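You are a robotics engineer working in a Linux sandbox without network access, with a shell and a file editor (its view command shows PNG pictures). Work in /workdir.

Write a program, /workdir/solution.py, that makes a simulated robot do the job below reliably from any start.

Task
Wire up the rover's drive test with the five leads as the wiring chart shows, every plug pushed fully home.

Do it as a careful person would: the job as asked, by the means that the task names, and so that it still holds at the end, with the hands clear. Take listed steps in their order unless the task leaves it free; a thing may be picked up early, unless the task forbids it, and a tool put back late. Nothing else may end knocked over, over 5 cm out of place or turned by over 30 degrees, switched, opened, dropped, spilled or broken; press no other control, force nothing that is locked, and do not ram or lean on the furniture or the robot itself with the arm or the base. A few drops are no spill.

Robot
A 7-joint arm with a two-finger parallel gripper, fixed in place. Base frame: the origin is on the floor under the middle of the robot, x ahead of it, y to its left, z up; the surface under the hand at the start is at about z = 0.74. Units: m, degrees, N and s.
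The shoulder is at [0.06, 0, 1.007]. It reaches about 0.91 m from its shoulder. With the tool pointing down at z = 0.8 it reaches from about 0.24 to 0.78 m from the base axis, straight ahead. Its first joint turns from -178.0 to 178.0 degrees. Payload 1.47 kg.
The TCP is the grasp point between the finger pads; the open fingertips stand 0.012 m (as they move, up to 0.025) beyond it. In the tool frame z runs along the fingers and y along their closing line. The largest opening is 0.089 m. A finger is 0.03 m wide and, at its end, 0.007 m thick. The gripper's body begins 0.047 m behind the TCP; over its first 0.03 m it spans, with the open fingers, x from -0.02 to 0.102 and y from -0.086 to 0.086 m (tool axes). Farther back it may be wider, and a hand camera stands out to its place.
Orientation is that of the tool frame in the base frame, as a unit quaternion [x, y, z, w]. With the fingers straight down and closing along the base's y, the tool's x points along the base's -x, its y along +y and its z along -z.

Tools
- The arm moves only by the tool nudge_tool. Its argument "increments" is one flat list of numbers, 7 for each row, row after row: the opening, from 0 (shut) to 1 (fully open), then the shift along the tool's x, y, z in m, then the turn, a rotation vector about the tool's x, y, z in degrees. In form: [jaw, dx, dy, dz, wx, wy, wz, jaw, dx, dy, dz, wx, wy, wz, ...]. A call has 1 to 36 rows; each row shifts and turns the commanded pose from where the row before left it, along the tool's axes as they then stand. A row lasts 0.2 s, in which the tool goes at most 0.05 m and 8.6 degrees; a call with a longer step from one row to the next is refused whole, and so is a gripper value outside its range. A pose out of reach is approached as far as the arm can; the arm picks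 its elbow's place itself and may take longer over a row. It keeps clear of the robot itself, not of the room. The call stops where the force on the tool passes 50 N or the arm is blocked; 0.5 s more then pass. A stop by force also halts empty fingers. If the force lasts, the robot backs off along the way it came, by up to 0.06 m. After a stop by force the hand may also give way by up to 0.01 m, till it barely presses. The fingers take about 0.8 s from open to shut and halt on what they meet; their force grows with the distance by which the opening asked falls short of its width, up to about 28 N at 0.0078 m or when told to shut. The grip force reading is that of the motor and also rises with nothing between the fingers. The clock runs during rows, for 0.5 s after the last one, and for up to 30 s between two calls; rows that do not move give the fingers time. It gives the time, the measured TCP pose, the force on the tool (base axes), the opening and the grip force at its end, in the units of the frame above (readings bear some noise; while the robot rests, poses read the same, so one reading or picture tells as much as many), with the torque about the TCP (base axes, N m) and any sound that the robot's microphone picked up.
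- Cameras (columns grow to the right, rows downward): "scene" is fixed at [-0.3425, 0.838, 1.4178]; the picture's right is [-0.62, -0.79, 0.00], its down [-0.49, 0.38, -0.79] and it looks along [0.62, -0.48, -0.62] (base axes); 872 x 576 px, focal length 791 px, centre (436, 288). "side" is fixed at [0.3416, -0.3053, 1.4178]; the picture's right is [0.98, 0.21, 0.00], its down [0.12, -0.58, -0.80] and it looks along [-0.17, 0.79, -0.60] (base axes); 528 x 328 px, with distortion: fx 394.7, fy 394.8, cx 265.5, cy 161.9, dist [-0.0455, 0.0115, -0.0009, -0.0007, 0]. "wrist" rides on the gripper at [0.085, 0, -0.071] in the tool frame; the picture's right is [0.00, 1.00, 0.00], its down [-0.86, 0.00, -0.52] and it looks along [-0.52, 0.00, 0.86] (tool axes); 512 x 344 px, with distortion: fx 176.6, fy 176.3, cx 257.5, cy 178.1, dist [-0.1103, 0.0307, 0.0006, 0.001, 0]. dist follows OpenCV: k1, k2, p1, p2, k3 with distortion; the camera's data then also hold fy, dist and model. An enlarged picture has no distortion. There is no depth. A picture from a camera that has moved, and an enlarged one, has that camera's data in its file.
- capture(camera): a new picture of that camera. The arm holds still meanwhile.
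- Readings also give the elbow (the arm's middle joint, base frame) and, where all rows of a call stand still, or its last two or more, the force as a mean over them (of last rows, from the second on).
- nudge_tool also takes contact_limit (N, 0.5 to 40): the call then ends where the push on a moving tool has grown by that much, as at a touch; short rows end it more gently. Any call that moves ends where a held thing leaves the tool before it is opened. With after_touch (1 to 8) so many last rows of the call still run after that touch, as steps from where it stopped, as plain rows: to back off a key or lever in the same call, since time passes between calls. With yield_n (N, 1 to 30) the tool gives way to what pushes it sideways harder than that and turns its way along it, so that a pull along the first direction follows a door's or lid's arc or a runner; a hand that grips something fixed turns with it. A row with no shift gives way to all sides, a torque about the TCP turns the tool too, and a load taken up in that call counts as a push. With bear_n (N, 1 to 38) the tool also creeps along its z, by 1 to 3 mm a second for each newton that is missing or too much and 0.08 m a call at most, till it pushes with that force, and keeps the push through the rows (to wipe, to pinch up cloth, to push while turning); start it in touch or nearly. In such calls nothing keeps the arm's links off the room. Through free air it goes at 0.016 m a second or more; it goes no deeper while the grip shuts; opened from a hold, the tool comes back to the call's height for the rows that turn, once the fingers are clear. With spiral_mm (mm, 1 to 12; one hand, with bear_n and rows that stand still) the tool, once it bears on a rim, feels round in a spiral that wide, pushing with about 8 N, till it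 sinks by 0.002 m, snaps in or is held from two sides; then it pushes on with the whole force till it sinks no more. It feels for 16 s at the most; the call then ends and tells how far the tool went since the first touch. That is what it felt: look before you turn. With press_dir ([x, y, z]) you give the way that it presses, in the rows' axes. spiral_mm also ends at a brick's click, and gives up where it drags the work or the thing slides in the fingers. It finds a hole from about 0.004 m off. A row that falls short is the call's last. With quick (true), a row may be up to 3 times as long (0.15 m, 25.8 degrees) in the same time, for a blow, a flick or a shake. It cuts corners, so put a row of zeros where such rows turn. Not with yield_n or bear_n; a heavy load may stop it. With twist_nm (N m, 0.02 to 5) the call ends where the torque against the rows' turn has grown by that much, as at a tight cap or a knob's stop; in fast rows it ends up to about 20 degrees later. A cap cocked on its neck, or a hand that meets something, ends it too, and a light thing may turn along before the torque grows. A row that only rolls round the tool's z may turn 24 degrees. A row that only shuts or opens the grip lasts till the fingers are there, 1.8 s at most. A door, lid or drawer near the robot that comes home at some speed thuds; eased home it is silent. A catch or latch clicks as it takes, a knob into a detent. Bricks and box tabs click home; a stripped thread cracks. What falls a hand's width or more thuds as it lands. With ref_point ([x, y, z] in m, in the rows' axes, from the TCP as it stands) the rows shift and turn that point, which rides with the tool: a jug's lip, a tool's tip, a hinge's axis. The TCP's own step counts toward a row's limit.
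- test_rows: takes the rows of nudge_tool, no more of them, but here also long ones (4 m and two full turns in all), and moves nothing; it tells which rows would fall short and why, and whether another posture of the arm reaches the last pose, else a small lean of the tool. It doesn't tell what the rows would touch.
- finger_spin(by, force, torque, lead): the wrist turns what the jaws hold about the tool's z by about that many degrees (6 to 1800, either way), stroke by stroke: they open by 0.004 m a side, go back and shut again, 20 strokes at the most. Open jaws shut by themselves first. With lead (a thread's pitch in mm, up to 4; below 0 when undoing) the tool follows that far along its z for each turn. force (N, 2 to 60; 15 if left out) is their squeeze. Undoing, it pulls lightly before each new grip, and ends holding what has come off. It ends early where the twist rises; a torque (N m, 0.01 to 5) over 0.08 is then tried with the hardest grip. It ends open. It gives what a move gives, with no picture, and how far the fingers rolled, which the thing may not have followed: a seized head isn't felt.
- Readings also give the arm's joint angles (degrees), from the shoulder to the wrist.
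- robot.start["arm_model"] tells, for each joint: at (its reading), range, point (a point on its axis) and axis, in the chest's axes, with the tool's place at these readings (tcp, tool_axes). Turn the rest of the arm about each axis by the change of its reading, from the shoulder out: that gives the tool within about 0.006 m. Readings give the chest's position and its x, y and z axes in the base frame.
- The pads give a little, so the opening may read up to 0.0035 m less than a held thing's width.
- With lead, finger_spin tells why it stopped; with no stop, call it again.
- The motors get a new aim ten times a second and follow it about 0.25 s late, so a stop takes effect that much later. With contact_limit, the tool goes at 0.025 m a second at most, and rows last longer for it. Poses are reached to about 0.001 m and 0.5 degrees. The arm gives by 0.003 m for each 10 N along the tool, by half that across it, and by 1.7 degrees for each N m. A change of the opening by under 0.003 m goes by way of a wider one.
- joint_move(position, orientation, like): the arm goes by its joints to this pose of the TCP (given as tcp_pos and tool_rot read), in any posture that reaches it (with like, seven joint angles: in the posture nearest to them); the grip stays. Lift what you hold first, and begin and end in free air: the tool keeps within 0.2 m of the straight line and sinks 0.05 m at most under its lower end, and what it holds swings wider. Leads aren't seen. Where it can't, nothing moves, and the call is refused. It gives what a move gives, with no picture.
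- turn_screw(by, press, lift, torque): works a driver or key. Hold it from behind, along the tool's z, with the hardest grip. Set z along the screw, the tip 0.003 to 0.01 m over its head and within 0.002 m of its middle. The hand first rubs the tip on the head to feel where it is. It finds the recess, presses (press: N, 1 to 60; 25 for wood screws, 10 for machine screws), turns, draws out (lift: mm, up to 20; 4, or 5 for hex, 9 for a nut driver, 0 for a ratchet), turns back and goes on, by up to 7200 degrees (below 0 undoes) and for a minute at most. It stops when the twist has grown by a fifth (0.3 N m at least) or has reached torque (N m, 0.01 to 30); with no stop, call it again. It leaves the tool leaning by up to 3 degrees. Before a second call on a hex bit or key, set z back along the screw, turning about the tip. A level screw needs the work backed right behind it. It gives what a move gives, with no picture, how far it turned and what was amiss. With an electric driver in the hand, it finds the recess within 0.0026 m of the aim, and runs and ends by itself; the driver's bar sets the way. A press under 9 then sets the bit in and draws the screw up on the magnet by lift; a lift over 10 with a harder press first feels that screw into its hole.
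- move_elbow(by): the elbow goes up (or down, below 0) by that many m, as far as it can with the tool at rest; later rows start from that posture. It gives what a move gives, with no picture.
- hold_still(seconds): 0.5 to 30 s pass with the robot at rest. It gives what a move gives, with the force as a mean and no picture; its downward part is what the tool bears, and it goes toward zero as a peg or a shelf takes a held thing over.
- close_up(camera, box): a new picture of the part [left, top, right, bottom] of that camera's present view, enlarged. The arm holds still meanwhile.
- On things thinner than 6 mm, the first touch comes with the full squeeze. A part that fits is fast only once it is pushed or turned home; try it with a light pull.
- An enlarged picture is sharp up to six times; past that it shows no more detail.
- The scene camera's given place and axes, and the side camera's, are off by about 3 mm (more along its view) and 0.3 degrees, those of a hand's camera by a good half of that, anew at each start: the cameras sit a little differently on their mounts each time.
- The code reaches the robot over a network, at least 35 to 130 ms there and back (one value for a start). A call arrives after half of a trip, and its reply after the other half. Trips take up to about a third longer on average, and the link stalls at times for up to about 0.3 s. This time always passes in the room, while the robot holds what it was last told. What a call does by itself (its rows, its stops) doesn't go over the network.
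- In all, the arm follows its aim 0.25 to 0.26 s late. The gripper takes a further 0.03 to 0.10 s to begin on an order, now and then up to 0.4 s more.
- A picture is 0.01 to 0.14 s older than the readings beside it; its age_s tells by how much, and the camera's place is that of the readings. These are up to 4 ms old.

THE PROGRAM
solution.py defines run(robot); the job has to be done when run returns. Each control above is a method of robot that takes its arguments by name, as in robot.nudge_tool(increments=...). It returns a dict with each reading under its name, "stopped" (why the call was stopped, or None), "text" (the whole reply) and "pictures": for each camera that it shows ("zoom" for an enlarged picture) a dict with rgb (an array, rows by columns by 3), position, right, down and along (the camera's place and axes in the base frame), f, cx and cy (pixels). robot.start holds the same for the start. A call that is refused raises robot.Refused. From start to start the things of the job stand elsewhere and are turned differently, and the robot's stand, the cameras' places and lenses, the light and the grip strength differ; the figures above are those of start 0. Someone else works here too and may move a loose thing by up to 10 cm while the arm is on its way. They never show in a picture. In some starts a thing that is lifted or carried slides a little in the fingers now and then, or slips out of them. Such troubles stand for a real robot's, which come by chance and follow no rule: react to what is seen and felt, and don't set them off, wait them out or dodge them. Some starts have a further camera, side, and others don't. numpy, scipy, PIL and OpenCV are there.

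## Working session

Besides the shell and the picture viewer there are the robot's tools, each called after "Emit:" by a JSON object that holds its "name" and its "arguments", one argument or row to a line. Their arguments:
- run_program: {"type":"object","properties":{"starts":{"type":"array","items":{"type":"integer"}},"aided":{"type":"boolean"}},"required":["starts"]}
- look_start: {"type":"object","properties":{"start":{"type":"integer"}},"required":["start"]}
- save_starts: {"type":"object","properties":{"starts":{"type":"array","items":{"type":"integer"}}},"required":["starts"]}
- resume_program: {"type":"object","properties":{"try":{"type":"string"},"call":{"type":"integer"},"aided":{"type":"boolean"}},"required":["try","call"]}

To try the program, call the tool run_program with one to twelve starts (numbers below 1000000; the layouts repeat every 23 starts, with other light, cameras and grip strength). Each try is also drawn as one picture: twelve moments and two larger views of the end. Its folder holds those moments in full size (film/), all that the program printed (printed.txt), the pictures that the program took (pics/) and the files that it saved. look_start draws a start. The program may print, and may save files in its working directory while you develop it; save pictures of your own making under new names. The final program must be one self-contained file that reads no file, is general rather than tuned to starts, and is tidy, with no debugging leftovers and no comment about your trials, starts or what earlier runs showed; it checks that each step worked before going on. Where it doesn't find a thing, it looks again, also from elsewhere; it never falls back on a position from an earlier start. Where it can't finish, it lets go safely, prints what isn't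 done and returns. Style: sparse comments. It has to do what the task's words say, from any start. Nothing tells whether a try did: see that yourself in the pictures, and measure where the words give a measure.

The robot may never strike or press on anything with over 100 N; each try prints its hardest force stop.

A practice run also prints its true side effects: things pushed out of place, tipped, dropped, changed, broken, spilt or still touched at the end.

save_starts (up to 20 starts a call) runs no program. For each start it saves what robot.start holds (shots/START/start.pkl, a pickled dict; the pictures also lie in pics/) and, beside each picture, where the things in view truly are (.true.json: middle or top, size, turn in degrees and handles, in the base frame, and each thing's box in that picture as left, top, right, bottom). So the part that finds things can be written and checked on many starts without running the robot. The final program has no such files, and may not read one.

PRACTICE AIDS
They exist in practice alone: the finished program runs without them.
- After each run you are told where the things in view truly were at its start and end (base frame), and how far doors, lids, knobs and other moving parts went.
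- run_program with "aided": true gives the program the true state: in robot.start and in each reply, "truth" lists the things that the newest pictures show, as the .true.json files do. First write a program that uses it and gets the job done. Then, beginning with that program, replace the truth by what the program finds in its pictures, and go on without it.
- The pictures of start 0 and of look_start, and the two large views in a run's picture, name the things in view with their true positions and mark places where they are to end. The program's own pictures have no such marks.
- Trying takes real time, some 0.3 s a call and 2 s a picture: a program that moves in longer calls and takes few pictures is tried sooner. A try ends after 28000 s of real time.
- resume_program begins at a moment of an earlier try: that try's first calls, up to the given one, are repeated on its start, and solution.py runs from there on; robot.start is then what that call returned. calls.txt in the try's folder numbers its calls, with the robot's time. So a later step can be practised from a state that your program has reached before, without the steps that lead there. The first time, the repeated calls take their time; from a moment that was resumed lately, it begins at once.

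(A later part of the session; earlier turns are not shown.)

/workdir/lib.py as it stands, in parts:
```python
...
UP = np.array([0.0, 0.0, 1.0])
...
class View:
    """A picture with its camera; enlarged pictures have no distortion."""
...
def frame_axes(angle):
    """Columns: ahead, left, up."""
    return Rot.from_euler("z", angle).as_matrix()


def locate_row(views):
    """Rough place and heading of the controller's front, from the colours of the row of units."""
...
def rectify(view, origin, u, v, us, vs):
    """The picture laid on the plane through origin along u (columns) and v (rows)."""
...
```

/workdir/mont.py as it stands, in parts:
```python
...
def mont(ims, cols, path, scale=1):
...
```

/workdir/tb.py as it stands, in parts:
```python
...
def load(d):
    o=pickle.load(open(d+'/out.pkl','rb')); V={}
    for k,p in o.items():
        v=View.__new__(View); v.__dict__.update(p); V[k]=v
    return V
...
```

```bash
cd /workdir && cat plugs.py job.py exp.py
```

```text
# Plug axes: x toward the tip, y across the width, origin in the middle of the body.
BODY = {"motor": (0.028, 0.017, 0.013), "power": (0.028, 0.013, 0.013), "data": (0.028, 0.017, 0.013), "net": (0.028, 0.016, 0.013)}
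TIP = {"motor": (0.010, 0.0115, 0.0035), "power": (0.010, 0.005, 0.005), "data": (0.009, 0.012, 0.0046), "net": (0.013, 0.012, 0.008)}
BOOT = (0.010, 0.00445, 0.0029)
BEVEL = 0.002
SIGNS = np.array([[x, y, z] for x in (-1, 1) for y in (-1, 1) for z in (-1, 1)], float)


def ramp(x, zero, one):
    return np.clip((x - zero) / (one - zero), 0, 1)


def lead_colours(rgb, tint):
    """For each kind of lead, how much each pixel has its colour."""
    rg, bg, lum = chroma(rgb)
    rg, bg = rg - tint[0], bg - tint[1]
    bench = (np.abs(rg) < 0.06) & (np.abs(bg) < 0.06)
    lum = lum - (np.median(lum[bench]) if bench.mean() > 0.05 else tint[2] - 0.2)
    return {"motor": ramp(-bg, 0.25, 0.55) * ramp(rg, 0.5, 0.35) * ramp(lum, -1.9, -1.5),
            "power": ramp(rg, 0.25, 0.55) * ramp(bg, -0.45, -0.25),
            "data": ramp(bg - rg, 0.07, 0.17) * ramp(bg - rg, 0.62, 0.47) * ramp(lum, -1.2, -0.8),
            "net": ramp(bg - rg, 0.55, 0.9) * ramp(bg, 0.3, 0.5) * ramp(lum, -2.0, -1.6)}


def cone(x0, x1, r0, r1):
    a = np.linspace(0, 2 * math.pi, 12, endpoint=False)
    return np.concatenate([np.column_stack([np.full(12, x), r * np.cos(a), r * np.sin(a)]) for x, r in ((x0, r0), (x1, r1))])


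class Plug:
    def __init__(self, kind, p, R, score=0.0):
        self.kind, self.p, self.R, self.score = kind, np.array(p, float), R, score
        self.half = np.array(BODY[kind]) / 2

    def world(self, local):
        return self.p + np.asarray(local) @ self.R.T

    def parts(self):
        """Corner points of the body, the boot and the tip."""
        back, tip = -self.half[0], np.array(TIP[self.kind]) / 2
        return [self.world(v) for v in (SIGNS * self.half, cone(back, back - BOOT[0], *BOOT[1:]), SIGNS * tip + [tip[0] - back, 0, 0])]

    def outline(self, view):
        """Points on the coloured outline as this view has it, in plug axes, with the outward way at each."""
        eye = (view.c - self.p) @ self.R
        core = SIGNS * (self.half - BEVEL - 0.0001)
        ring = cv2.convexHull(view.project(self.world(core)).astype(np.float32), returnPoints=False).ravel()
        back = np.array([-self.half[0], 0, 0])
        edges = [(core[i], core[j], BEVEL, BEVEL, core[i]) for i, j in zip(ring, np.roll(ring, 1))]
        edges += [(back, back - [BOOT[0], 0, 0], *BOOT[1:], s * np.cross([1, 0, 0], back - eye)) for s in (-1, 1)]
        hulls = [cv2.convexHull(view.project(v).astype(np.float32)) for v in self.parts()]
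        tail = self.world(cone(back[0] - BOOT[0], back[0] - BOOT[0] - 0.02, 0.0025, 0.004))
        hulls.append(cv2.convexHull(view.project(tail).astype(np.float32)))
        tip_shows = self.kind in ("motor", "data") or eye[0] > self.half[0]
        margin = 0.0008 * view.K[0, 0] / np.linalg.norm(eye)
        points, ways = [], []
        for k, (a, b, r0, r1, outward) in enumerate(edges):
            n = unit(np.cross(b - a, a - eye))
            n = n if n @ outward > 0 else -n
            hiders = [0] if k >= len(ring) else [1, 3] + [2] * int(tip_shows)
            seen_length = np.linalg.norm(np.cross(b - a, unit(a - eye)))
            for t in np.linspace(0.08, 0.92, max(2, int(seen_length / 0.0009))):
                q = a + (b - a) * t + n * (r0 + (r1 - r0) * t)
                uv = tuple(float(v) for v in view.project(self.world(q)))
                if all(cv2.pointPolygonTest(hulls[i], uv, True) < -margin for i in hiders):
                    points.append(q)
                    ways.append(n)
        return np.array(points), np.array(ways)


def spot_plugs(view, tint, origin, angle, ahead, left, kinds=BODY, hidden=()):
    """Plugs lying on the bench within the given ranges of the row's axes, by matching their outlines."""
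    A, res, level = frame_axes(angle), 0.0007, 0.007
    xs, ys = np.arange(*ahead, res), np.arange(*left, res)
    corner = origin + A @ [xs[0], ys[0], level]
    uv = view.project(corner + (xs - xs[0])[None, :, None] * A[:, 0] + (ys - ys[0])[:, None, None] * A[:, 1]).astype(np.float32)

    def flat(points):
        rays = points - view.c
        return ((view.c + rays * ((corner[2] - view.c[2]) / rays[:, 2:]) - corner) @ A)[:, :2] / res

    colours, found, reach = lead_colours(view.rgb, tint), [], 60
    for kind in kinds:
        mask = cv2.remap(colours[kind], uv, None, cv2.INTER_LINEAR)
        for other in hidden:
            if other.kind == kind:
                paint(mask, flat(other.world(SIGNS * (other.half + 0.003))), 0)
        thick = cv2.distanceTransform(np.pad(mask > 0.5, 1).astype(np.uint8), cv2.DIST_L2, 5)[1:-1, 1:-1]
        padded = np.pad(mask, reach + 14)
        for _ in range(8):
            y, x = np.unravel_index(thick.argmax(), thick.shape)
            if thick[y, x] * res < 0.0042:
                break
            best = (-9, 0, 0, 0)
            for yaw in np.radians(np.arange(0, 360, 8)):
                plug = Plug(kind, corner + A @ [x * res, y * res, 0], frame_axes(yaw))
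                body, boot, _ = plug.parts()
                tail = plug.world(cone(-plug.half[0] - BOOT[0], -plug.half[0] - BOOT[0] - 0.007, 0.002, 0.002))
                layers = np.zeros((2, 2 * reach + 1, 2 * reach + 1), np.float32)
                for layer, part in ((0, body), (1, boot), (1, tail)):
                    paint(layers[layer], flat(part) - [x - reach, y - reach], 1)
                whole = layers.max(0)
                rim = cv2.dilate(whole, np.ones((13, 13))) - cv2.dilate(whole, np.ones((3, 3)))
                stem = whole - layers[0]
                kernel = 0.7 * layers[0] / layers[0].sum() + 0.3 * stem / (stem.sum() + 1) - rim / rim.sum()
                match = cv2.matchTemplate(padded[y:y + 2 * reach + 29, x:x + 2 * reach + 29], kernel, cv2.TM_CCORR)
                j, i = np.unravel_index(match.argmax(), match.shape)
                best = max(best, (match[j, i], x + i - 14, y + j - 14, yaw))
            plug = Plug(kind, corner + A @ [best[1] * res, best[2] * res, 0], frame_axes(best[3]), best[0])
            cv2.circle(thick, (int(x), int(y)), 12, 0, -1)
            if plug.score > 0.5:
                paint(thick, flat(plug.world(SIGNS * (plug.half + 0.003))), 0)
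                found.append(plug)
    return distinct(found)


def distinct(plugs):
    kept = []
    for plug in sorted(plugs, key=lambda plug: -plug.score):
        if all(k.kind != plug.kind or np.linalg.norm(k.p - plug.p) > (0.012 if plug.score > 0.72 else 0.025) for k in kept):
            kept.append(plug)
    return kept


def paint(img, points, value):
    hull = cv2.convexHull(np.clip(points, -9999, 9999).astype(np.float32))
    cv2.fillConvexPoly(img, np.round(hull * 8).astype(np.int32), value, shift=3)


def outline_matches(plug, view, colour, reach):
    """The picture's edge near each outline point: the points, edge pixels, edge normals and the share found."""
    points, ways = plug.outline(view)
    uv = view.project(plug.world(points))
    n = view.project(plug.world(points + ways * 0.001)) - uv
    scale = np.linalg.norm(n, axis=1)
    n /= scale[:, None]
    steps = np.arange(-int(reach * 2000 * np.median(scale)) - 8, int(reach * 2000 * np.median(scale)) + 9) * 0.5
    rows = lookup(colour, uv[:, None] + steps[None, :, None] * n[:, None], np.nan)
    total = np.cumsum(np.nan_to_num(rows, nan=0.5), 1)
    fall = (2 * total[:, 6:-6] - total[:, :-12] - total[:, 12:]) / 6
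    k = (fall * (1 - 0.35 * np.abs(steps[6:-6]) / steps[-1])).argmax(1)
    good = (fall[np.arange(len(k)), k] > 0.45) & ~np.isnan(rows).any(1)
    edge = uv + (steps[6:-6][k] + 0.25)[:, None] * n
    across = lookup(view.rgb.astype(np.float32), edge[:, None] + np.arange(-3, 3.1, 0.5)[None, :, None] * n[:, None])
    step = across[:, :2].mean(1) - across[:, -2:].mean(1)
    share = ((across - across[:, -2:].mean(1, keepdims=True)) * step[:, None]).sum(2) / ((step ** 2).sum(1, keepdims=True) + 1)
    edge += ((np.clip(share, 0, 1).sum(1) - 6.5) * 0.5)[:, None] * n
    return points[good], edge[good], n[good] / scale[good, None], len(points)


def fit_plug(plug, views, tint, prior, reaches=(0.004, 0.003, 0.002, 0.001, 0.001)):
    """Moves a plug till its outline fits in all views; its score is the share of the outline that was met."""
    colours = [lead_colours(v.rgb, tint)[plug.kind] for v in views]

    def moved(x):
        return Plug(plug.kind, plug.p + x[:3] * 0.001, Rot.from_rotvec(x[3:], degrees=True).as_matrix() @ plug.R)

    def gaps(trial):
        return np.concatenate([((v.project(trial.world(q)) - e) * n).sum(1) for v, (q, e, n, _) in zip(views, matches)])

    for reach in reaches:
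        matches = [outline_matches(plug, v, c, reach) for v, c in zip(views, colours)]
        if min(len(m[0]) for m in matches) < 12:
            return Plug(plug.kind, plug.p, plug.R, 0.0)
        x, soft = np.zeros(6), reach * 200
        for _ in range(3):
            weight = 1 / (0.4 * np.sqrt(1 + (gaps(moved(x)) / soft) ** 2))
            x = least_squares(lambda x: np.r_[gaps(moved(x)) * weight, prior(moved(x))], x, method="lm", max_nfev=30).x
        plug = moved(x)
    plug.score = (np.abs(gaps(plug)) < 0.5).sum() / sum(m[3] for m in matches)
    plug.spread = np.median(np.abs(gaps(plug)))
    return plug


def on_bench(plug):
    """A weak pull toward lying level on the bench."""
    lowest = plug.parts()[0][:, 2].min() - TABLE
    return np.array([lowest / 0.002, plug.R[2, 0] / 0.15, plug.R[2, 1] * plug.R[2, 2] / 0.15])


SOCKETS = [("LEFT motor", "motor"), ("BATTERY OUT", "power"), ("BATTERY CHARGE", "power"), ("CONTROLLER A", "motor"),
           ("CONTROLLER POWER", "power"), ("CONTROLLER DATA", "data"), ("CONTROLLER B", "motor"), ("COMPUTER DATA 1", "data"),
           ("COMPUTER DATA 2", "data"), ("COMPUTER NET", "net"), ("RIGHT motor", "motor"), ("SCANNER NET", "net")]


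class Job:
    def __init__(self, robot):
        self.robot, self.arm = robot, Arm(robot)

    def place(self, origin, angle):
        self.origin, self.angle, self.A = origin, angle, frame_axes(angle)

    def at(self, ahead, left, up):
        return self.origin + self.A @ [ahead, left, up]

    def local(self, p):
        return (p - self.origin) @ self.A

    def facing(self, lean=0.0, turn=0.0):
        return tool_axes(frame_axes(self.angle + math.radians(turn))[:, 0], lean)

    def stand(self, side, left=None):
        """Brings the hand to a free place high over the leads, in the posture for one side of the bench."""
        arm = self.arm
        across = self.local(arm.kin.point[0])[1]
        if arm.p[2] < TABLE + 0.15:
            arm.go([*arm.p[:2], TABLE + 0.15])
        if arm.q[6] * side < 100 or abs(arm.q[2]) > 20:
            spot = self.at(-0.16, across - np.sign(arm.q[6]) * 0.06, 0.22)
            arm.go(spot, tool_axes(np.cross(arm.R[:, 1], UP)))
            arm.unwind(side)
        arm.go(self.at(-0.15, across - 0.1 * side if left is None else left, 0.22), self.facing())

    def survey(self):
        arm = self.arm
        self.place(*locate_row([View(self.robot.start["pictures"][c]) for c in ("scene", "wrist")])[1:])
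        self.stand(-1)
        view = arm.close_up([self.at(x, y, 0) for x in (-0.3, 0.05) for y in (-0.45, 0.4)])
        self.tint = bench_tint(view.rgb)
        self.place(*locate_row([view])[1:])
        seen = []

        def look(left, back, up, lean, half=0.13, turn=0):
            R = self.facing(lean, turn)
            arm.go(self.at(-back, left, up) - R @ arm.mount[0], R)
            view = arm.close_up([self.at(0, left + y, z) for z in (0, 0.06) for y in (-half, half)])
            seen.extend(find_plates(view, self.origin, self.angle))

        look(0.0, 0.15, 0.26, 0, 0.1)
        look(0.26, 0.17, 0.16, 18, 0.1)
        look(0.16, 0.16, 0.16, 15)
        look(0.04, 0.16, 0.2, 10, 0.12, -25)
        self.stand(1)
        look(-0.39, 0.17, 0.16, 18, 0.1)
        look(-0.29, 0.16, 0.16, 15)
        look(-0.19, 0.16, 0.2, 10, 0.12, 25)
        look(-0.08, 0.16, 0.16, 15)
        groups = group_plates(seen)
        origin, angle, self.lefts, arm.lens_error, rms = fit_row(groups, self.origin, self.angle)
        self.place(origin, angle)
        print([len(g) for g in groups], [g[0]["kind"] for g in groups] == [k for _, k in SOCKETS], origin.round(4), round(math.degrees(angle), 2),
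              (arm.lens_error * 1000).round(1), round(rms, 2), (self.lefts * 1000).round(1))

import pickle
def run(robot):
    np.set_printoptions(suppress=True, linewidth=200, precision=2)
    j = Job(robot); a = j.arm
    j.survey()
    out = {}
    def overview(side):
        j.stand(side); print('stand', a.q)
        P = []
        for y0 in (0.25, 0, -0.25):
            v = a.close_up([j.at(x, y0 + y, 0) for x in (-0.22, 0.0) for y in (-0.17, 0.17)])
            P += spot_plugs(v, j.tint, j.origin, j.angle, (-0.3, -0.005), (-0.5, 0.45))
        return sorted(distinct(P), key=lambda p: -j.local(p.p)[1])
    for kind, idx, sock, side in (("data", 0, 5, -1), ("power", -1, 4, -1), ("net", 0, 9, 1), ("motor", 1, 3, -1)):
        p = [p for p in overview(side) if p.kind == kind][idx]
        lean = 8
        s, c = math.sin(math.radians(lean)), math.cos(math.radians(lean))
        def grasp(p):
            h = unit(p.R[:, 0] * [1, 1, 0])
            q = p.p + h * (0.0112 - 0.0253 * s - 0.015 * c)
            q[2] = TABLE + 0.0012 + 0.0253 * c + 0.015 * s
            return q, tool_axes(h, lean)
        g, R = grasp(p)
        a.go(p.p + UP * 0.2 - p.R[:, 0] * 0.02 - R @ a.mount[0], R, jaw=0.34)
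        v1 = a.close_up(p.world(SIGNS * [0.03, 0.02, 0.01]))
        a.go(g + UP * 0.09, R)
        a.go(g + UP * 0.05, R)
        v2 = a.close_up(p.world(SIGNS * [0.03, 0.02, 0.01]))
        p = fit_plug(p, [v1, v2], j.tint, on_bench)
        print(kind, "fit", round(p.score, 2), j.local(p.p) * 1000, np.degrees(p.R[2, :2]))
        g, R = grasp(p)
        a.go(g + UP * 0.016, R, step=0.012); a.settle(g + UP * 0.016, R)
        r = a.go(g, R, step=0.003, contact_limit=6); print((a.p - g) * 1000, r["stopped"])
        r = a.run([[0, 0, 0, 0, 0, 0, 0]]); print("gap", r["finger_gap"], r["grasp_force"], r["contact_force"])
        rel = Plug(kind, (p.p - a.p) @ a.R, a.R.T @ p.R)
        a.go(a.p + UP * 0.04, step=0.01)
        def toolfor(rel, ahead):
            R = j.A @ rel.R.T
            return j.at(ahead - 0.014 - TIP[kind][0], j.lefts[sock], SOCKET_HEIGHT) - R @ rel.p, R
        q, R = toolfor(rel, -0.03)
        a.go(q + UP * 0.015, R, step=0.02); a.go(q, R, step=0.01)
        guess = Plug(kind, a.p + a.R @ rel.p, a.R @ rel.R)
        v = a.close_up(guess.world(SIGNS * [0.028, 0.015, 0.01])); out[kind + "hand"] = vars(v)
        def prior(t):
            Rr = v.tool_R.T @ t.R
            return np.array([Rr[1, 0] / 0.02, Rr[1, 2] / 0.02])
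        f = fit_plug(guess, [v], j.tint, prior); out[kind + "hand"]["plug"] = (kind, f.p, f.R)
        print("hand", round(f.score, 2), f.spread, (f.p - guess.p) @ guess.R * 1000, Rot.from_matrix(guess.R.T @ f.R).as_rotvec(degrees=True), a.last["contact_force"], a.last["finger_gap"])
        rel = Plug(kind, (f.p - v.tool_p) @ v.tool_R, v.tool_R.T @ f.R)
        q, R = toolfor(rel, -0.003)
        a.settle(q, R)
        out[kind + "near"] = vars(a.close_up(Plug(kind, a.p + a.R @ rel.p, a.R @ rel.R).world(SIGNS * [0.035, 0.015, 0.01])))
        f0 = np.array(a.last["contact_force"])
        for k in range(26):
            r = a.run([[0, *(j.A[:, 0] * 0.001 @ a.R), 0, 0, 0], [0] * 7, [0] * 7])
            F = (r["contact_force"] - f0) @ j.A
            print("  ", k, (j.local(a.p + a.R @ (rel.p + rel.R[:, 0] * (0.014 + TIP[kind][0]))) - [0, j.lefts[sock], SOCKET_HEIGHT]) * 1000, F, {k: v for k, v in r.items() if "sound" in k or "hear" in k})
            if F[0] < -24: break
        print(r["text"][-300:])
        out[kind + "in"] = vars(a.close_up(Plug(kind, a.p + a.R @ rel.p, a.R @ rel.R).world(SIGNS * [0.035, 0.015, 0.01])))
        a.go(a.p - j.A[:, 0] * 0.004, step=0.002)
        a.run([[0.3, 0, 0, 0, 0, 0, 0]])
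        a.go(a.p + UP * 0.03 - j.A[:, 0] * 0.004, step=0.01); a.go(j.at(0.05, j.lefts[sock], 0.16), j.facing(0), jaw=1)
        out[kind + "top"] = vars(a.close_up(j.at(-0.015, j.lefts[sock], SOCKET_HEIGHT) + SIGNS * 0.02))
        a.go(j.at(-0.1, j.lefts[sock], 0.2))
    pickle.dump(out, open("out.pkl", "wb"))
```

View /workdir/start0/pics/000_scene.png

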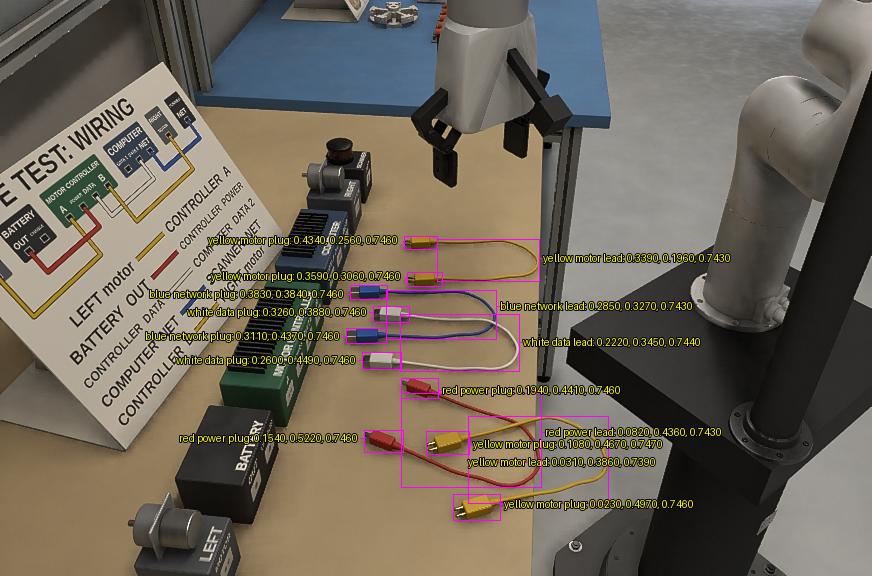

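```bash
cd /workdir && cat mont.py dbg.py tb.py showpk.py; ls runs runs/009_start6 runs/009_start6/pics | head -80; ls shots/1 shots/1/pics; python3 -c "
import pickle;d=pickle.load(open('shots/1/start.pkl','rb'));print(d.keys());print(d['arm_model']);print(d['text'])"; cat shots/1/pics/*scene.true.json
```

```text
import cv2, numpy as np
def mont(ims, cols, path, scale=1):
    ims=[cv2.resize(i,None,fx=scale,fy=scale,interpolation=cv2.INTER_AREA if scale<1 else cv2.INTER_CUBIC) for i in ims]
    h=max(i.shape[0] for i in ims); w=max(i.shape[1] for i in ims)
    rows=(len(ims)+cols-1)//cols
    M=np.zeros((rows*h,cols*w,3),np.uint8)
    for k,i in enumerate(ims):
        if i.ndim==2: i=np.dstack([i]*3)
        M[k//cols*h:k//cols*h+i.shape[0],k%cols*w:k%cols*w+i.shape[1]]=i
    cv2.imwrite(path,M)
from lib import *
def draw(view,plugs,scale=1,img=None):
    im=cv2.resize(view.rgb[...,::-1],None,fx=scale,fy=scale,interpolation=cv2.INTER_CUBIC) if img is None else img
    for p in plugs:
        for part in p.parts():
            u=(view.project(part)+.5)*scale-.5
            cv2.polylines(im,[np.round(cv2.convexHull(u.astype(np.float32))*8).astype(np.int32)],True,(255,0,255),1,cv2.LINE_AA,3)
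        u=view.project(p.p)*scale
        cv2.putText(im,f'{p.score:.2f}',(int(u[0])+15,int(u[1])),0,.45,(0,0,0),1)
    return im
from lib import *
import pickle,sys
np.set_printoptions(suppress=True,linewidth=200,precision=2)
def load(d):
    o=pickle.load(open(d+'/out.pkl','rb')); V={}
    for k,p in o.items():
        v=View.__new__(View); v.__dict__.update(p); V[k]=v
    return V
if __name__=='__main__':
  for d in sys.argv[1:]:
    V=load(d); org,ang=V['over'].frame
    A=frame_axes(ang)
    obs=[]
    for k,v in V.items():
        if k.startswith('top') or k=='over': continue
        for q in find_plates(v,org,ang): q['name']=k; obs.append(q)
    obs.sort(key=lambda q:-q['at'][1])
    groups=[]
    for q in obs:
        if groups and abs(groups[-1][-1]['at'][1]-q['at'][1])<0.02: groups[-1].append(q)
        else: groups.append([q])
    print(d,[(g[0]['kind'],len(g),len(set(q['kind'] for q in g))) for g in groups])
    n=len(groups)
    sg=np.array([[1,1],[-1,1],[-1,-1],[1,-1]])/2
    def res(x):
        e=x[:6]*1e-3; w,h=x[6:8]*1e-3; fs=1+x[8]*1e-3; r=[x[:3]/1.7*.1,x[3:6]/3*.1,[x[8]/3*.1]]
        for i,g in enumerate(groups):
            c=org+A@(x[9+4*i:12+4*i]*1e-3); l=frame_axes(ang+x[12+4*i]*1e-3)[:,1]
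            P=c+sg[:,:1]*w*l+sg[:,1:]*h*UP
            for q in g:
                cc,R=corrected(q['view'],e)
                pc=(P-cc)@R; ray=q['rays']*[fs,fs,1]; ray/=np.linalg.norm(ray,axis=1,keepdims=True)
                dd=pc-ray*(pc*ray).sum(1,keepdims=True)
                r.append(dd.ravel()*1000)
        return np.concatenate(r)
    x0=np.r_[np.zeros(6),28,19.3,0,np.concatenate([[*(g[0]['at']*1000),0] for g in groups])]
    f=least_squares(res,x0)
    print('rms',f.fun[7:].std(),'cam',f.x[:6],'wh',f.x[6:8],'fs',f.x[8],'ang',np.degrees(ang))
    X=f.x[9:].reshape(-1,4)
    k=np.polyfit(X[:,1],X[:,0],1)
    print('slope deg',-np.degrees(k[0])+np.degrees(ang))
    print('x',X[:,0]-np.polyval(k,X[:,1])); print('dy',-np.diff(X[:,1])); print('z',X[:,2]); print('yaw',np.degrees(X[:,3]*1e-3+k[0]))
from mont import *
import pickle,sys
o=pickle.load(open(sys.argv[1]+'/out.pkl','rb'))
ims=[]
for k,p in o.items():
    i=p['rgb'][...,::-1].copy(); cv2.putText(i,str(k),(5,20),0,.6,(0,0,255),1); ims.append(i)
mont(ims,int(sys.argv[2]) if len(sys.argv)>2 else 3,'v/a.png')
runs:
003_start0
004_start0
005_start9
006_start0
006_start13
006_start16
006_start22
007_start0
007_start20
007_start23
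008_start6
009_start6

runs/009_start6:
calls.txt
film
film.png
out.pkl
pics
printed.txt
solution.py

runs/009_start6/pics:
000_scene.json
000_scene.png
000_side.json
000_side.png
000_wrist.json
000_wrist.png
007_zoom.json
007_zoom.png
011_zoom.json
011_zoom.png
015_zoom.json
015_zoom.png
018_zoom.json
018_zoom.png
022_zoom.json
022_zoom.png
033_zoom.json
033_zoom.png
037_zoom.json
037_zoom.png
040_zoom.json
040_zoom.png
044_zoom.json
044_zoom.png
054_zoom.json
054_zoom.png
055_zoom.json
055_zoom.png
056_zoom.json
056_zoom.png
060_zoom.json
060_zoom.png
064_zoom.json
064_zoom.png
075_zoom.json
075_zoom.png
079_zoom.json
079_zoom.png
112_zoom.json
112_zoom.png
119_zoom.json
119_zoom.png
127_zoom.json
127_zoom.png
128_zoom.json
128_zoom.png
129_zoom.json
129_zoom.png
133_zoom.json
133_zoom.png
137_zoom.json
137_zoom.png
151_zoom.json
151_zoom.png
158_zoom.json
158_zoom.png
shots/1:
pics
start.pkl

shots/1/pics:
000_scene.json
000_scene.png
000_scene.true.json
000_side.json
000_side.png
000_side.true.json
000_wrist.json
000_wrist.png
000_wrist.true.json
dict_keys(['stopped', 'text', 'clock', 'tcp_pos', 'tool_rot', 'contact_force', 'moment', 'finger_gap', 'grasp_force', 'joint angles', 'elbow', 'chest position', 'chest axes', 'pictures', 'arm_model'])
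{'at': [66.07, -24.01, 1.16, 121.14, 0.5, 82.86, -112.94], 'range': [[-175.0, 175.0], [-116.0, 118.0], [-175.0, 175.0], [-3.0, 181.0], [-175.0, 175.0], [-95.0, 178.0], [-175.0, 175.0]], 'point': [[0.06, 0.0, 0.0], [0.06, 0.0, 0.0], [0.0116, -0.109, 0.2677], [0.0301, -0.0647, 0.289], [0.1657, 0.2574, 0.3233], [0.1657, 0.2574, 0.3233], [0.1953, 0.3274, 0.2263]], 'axis': [[0.0, 0.0, 1.0], [-0.914, 0.4056, 0.0], [-0.165, -0.3719, 0.9135], [-0.9214, 0.3886, -0.0082], [0.3866, 0.9138, -0.1243], [-0.921, 0.3896, 0.0004], [-0.0003, 0.0002, -1.0]], 'slides': [False, False, False, False, False, False, False], 'tcp': [0.1952, 0.3274, 0.0765], 'tool_axes': [[-1.0, -0.0002, 0.0003], [-0.0002, 1.0, 0.0002], [-0.0003, 0.0002, -1.0]]}
clock: 0.0
tcp_pos: [0.195, 0.3276, 1.0835]
tool_rot: [0.0, 1.0, 0.0, 0.0]
contact_force: [0.0, -0.4, -0.3]
moment: [0.0, -0.03, 0.0]
finger_gap: 0.0887
grasp_force: 0.1
joint angles: [66.1, -24.0, 1.2, 121.1, 0.5, 82.9, -112.9]
elbow: [0.0307, -0.066, 1.2928]
chest position: [-0.0001, 0.0001, 1.0069]
chest axes: [[1.0, 0.0002, 0.0], [-0.0002, 1.0, 0.0], [0.0, 0.0, 1.0]]
{"time_s": 0.0, "things": [{"name": "yellow motor lead", "centre": [0.161, 0.469, 0.743], "corners": [[0.252, 0.486, 0.746], [0.194, 0.555, 0.746], [0.099, 0.457, 0.742], [0.144, 0.415, 0.742]], "top_z": 0.746, "box": [288, 453, 427, 565]}, {"name": "yellow motor plug", "centre": [0.211, 0.569, 0.746], "size": [0.017, 0.013, 0.048], "yaw": -50.0, "tilt": 90, "foot_top_z": [0.74, 0.753], "box": [253, 488, 291, 515]}, {"name": "yellow motor plug", "centre": [0.269, 0.5, 0.746], "size": [0.017, 0.013, 0.048], "yaw": -50.0, "tilt": 90, "foot_top_z": [0.74, 0.753], "box": [305, 434, 341, 458]}, {"name": "red power lead", "centre": [0.298, 0.315, 0.743], "corners": [[0.304, 0.259, 0.742], [0.375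, 0.367, 0.746], [0.293, 0.408, 0.746], [0.244, 0.285, 0.742]], "top_z": 0.746, "box": [393, 361, 510, 424]}, {"name": "red power plug", "centre": [0.303, 0.427, 0.746], "size": [0.013, 0.013, 0.048], "yaw": -29.0, "tilt": 90, "foot_top_z": [0.74, 0.753], "box": [357, 402, 394, 418]}, {"name": "red power plug", "centre": [0.384, 0.386, 0.746], "size": [0.013, 0.013, 0.048], "yaw": -24.0, "tilt": 90, "foot_top_z": [0.74, 0.753], "box": [371, 354, 406, 368]}, {"name": "white data lead", "centre": [0.365, 0.222, 0.744], "corners": [[0.358, 0.165, 0.745], [0.446, 0.259, 0.746], [0.383, 0.314, 0.747], [0.308, 0.199, 0.742]], "top_z": 0.747, "box": [439, 313, 551, 372]}, {"name": "white data plug", "centre": [0.396, 0.332, 0.746], "size": [0.017, 0.013, 0.047], "yaw": -37.0, "tilt": 90, "foot_top_z": [0.74, 0.753], "box": [407, 338, 441, 355]}, {"name": "white data plug", "centre": [0.459, 0.276, 0.746], "size": [0.017, 0.013, 0.047], "yaw": -37.0, "tilt": 90, "foot_top_z": [0.74, 0.753], "box": [430, 303, 462, 319]}, {"name": "blue network lead", "centre": [0.399, 0.234, 0.743], "corners": [[0.49, 0.243, 0.746], [0.439, 0.318, 0.746], [0.336, 0.227, 0.742], [0.377, 0.181, 0.742]], "top_z": 0.746, "box": [424, 294, 530, 361]}, {"name": "blue network plug", "centre": [0.458, 0.332, 0.746], "size": [0.016, 0.013, 0.051], "yaw": -54.0, "tilt": 90, "foot_top_z": [0.74, 0.753], "box": [394, 310, 425, 329]}, {"name": "blue network plug", "centre": [0.509, 0.258, 0.746], "size": [0.016, 0.013, 0.051], "yaw": -53.0, "tilt": 90, "foot_top_z": [0.74, 0.753], "box": [431, 280, 461, 298]}, {"name": "yellow motor lead", "centre": [0.624, 0.008, 0.743], "corners": [[0.639, -0.046, 0.742], [0.69, 0.073, 0.746], [0.604, 0.099, 0.746], [0.579, -0.036, 0.742]], "top_z": 0.746, "box": [509, 210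, 594, 241]}, {"name": "yellow motor plug", "centre": [0.61, 0.12, 0.746], "size": [0.017, 0.013, 0.048], "yaw": -17.0, "tilt": 90, "foot_top_z": [0.74, 0.753], "box": [487, 233, 516, 244]}, {"name": "yellow motor plug", "centre": [0.697, 0.094, 0.746], "size": [0.017, 0.013, 0.048], "yaw": -17.0, "tilt": 90, "foot_top_z": [0.74, 0.753], "box": [482, 206, 509, 217]}]}
```

```bash
cd /workdir && cat > topall.py <<'E'
from lib import *
from mont import mont
import pickle,json
ims=[]
for s in range(23):
    d=pickle.load(open(f'shots/{s}/start.pkl','rb'))
    V=[View(d['pictures'][c]) for c in ('scene','wrist')]
    sc,o,a=locate_row(V)
    A=frame_axes(math.radians(45))
    img,seen=rectify(V[0],o+UP*0.003,-A[:,1],-A[:,0],np.arange(-0.42,0.52,0.0015),np.arange(-0.04,0.33,0.0015))
    img=img[...,::-1].copy(); cv2.putText(img,str(s),(5,20),0,.7,(0,0,255),2)
    ims.append(img)
    print(s,o.round(3),round(math.degrees(a),1),((np.array([0.06,0,.74])-o)@A).round(3))
mont(ims[:12],3,'v/a.png'); mont(ims[12:],3,'v/b.png')
E
python3 topall.py
```

```text
0 [0.328 0.534 0.74 ] 45.5 [-0.567 -0.188  0.   ]
1 [0.482 0.42  0.74 ] 46.0 [-0.595  0.001  0.   ]
2 [0.44  0.546 0.74 ] 45.5 [-0.655 -0.117  0.   ]
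3 [0.382 0.584 0.74 ] 49.0 [-0.641 -0.185  0.   ]
4 [0.382 0.518 0.74 ] 46.0 [-0.594 -0.139  0.   ]
5 [0.448 0.452 0.74 ] 46.0 [-0.594 -0.045  0.   ]
6 [0.482 0.412 0.74 ] 46.5 [-0.59   0.007  0.   ]
7 [0.478 0.488 0.74 ] 46.0 [-0.641 -0.049  0.   ]
8 [0.428 0.402 0.74 ] 45.0 [-0.544 -0.024  0.   ]
9 [0.372 0.594 0.74 ] 46.0 [-0.641 -0.199  0.   ]
10 [0.38  0.524 0.74 ] 46.0 [-0.597 -0.144  0.   ]
11 [0.448 0.45  0.74 ] 46.0 [-0.593 -0.044  0.   ]
12 [0.416 0.484 0.74 ] 48.0 [-0.594 -0.091  0.   ]
13 [0.45  0.456 0.74 ] 45.5 [-0.598 -0.047  0.   ]
14 [0.412 0.484 0.74 ] 46.5 [-0.591 -0.093  0.   ]
15 [0.424 0.54  0.74 ] 46.0 [-0.639 -0.124  0.   ]
16 [0.526 0.488 0.74 ] 46.5 [-0.675 -0.016  0.   ]
17 [0.414 0.488 0.74 ] 46.5 [-0.595 -0.095  0.   ]
18 [0.496 0.442 0.74 ] 45.5 [-0.621 -0.004  0.   ]
19 [0.522 0.45  0.74 ] 47.0 [-0.645  0.008  0.   ]
20 [0.374 0.596 0.74 ] 45.0 [-0.643 -0.199  0.   ]
21 [0.46 0.51 0.74] 45.0 [-0.643 -0.078  0.   ]
22 [0.396 0.578 0.74 ] 46.5 [-0.646 -0.171  0.   ]
```

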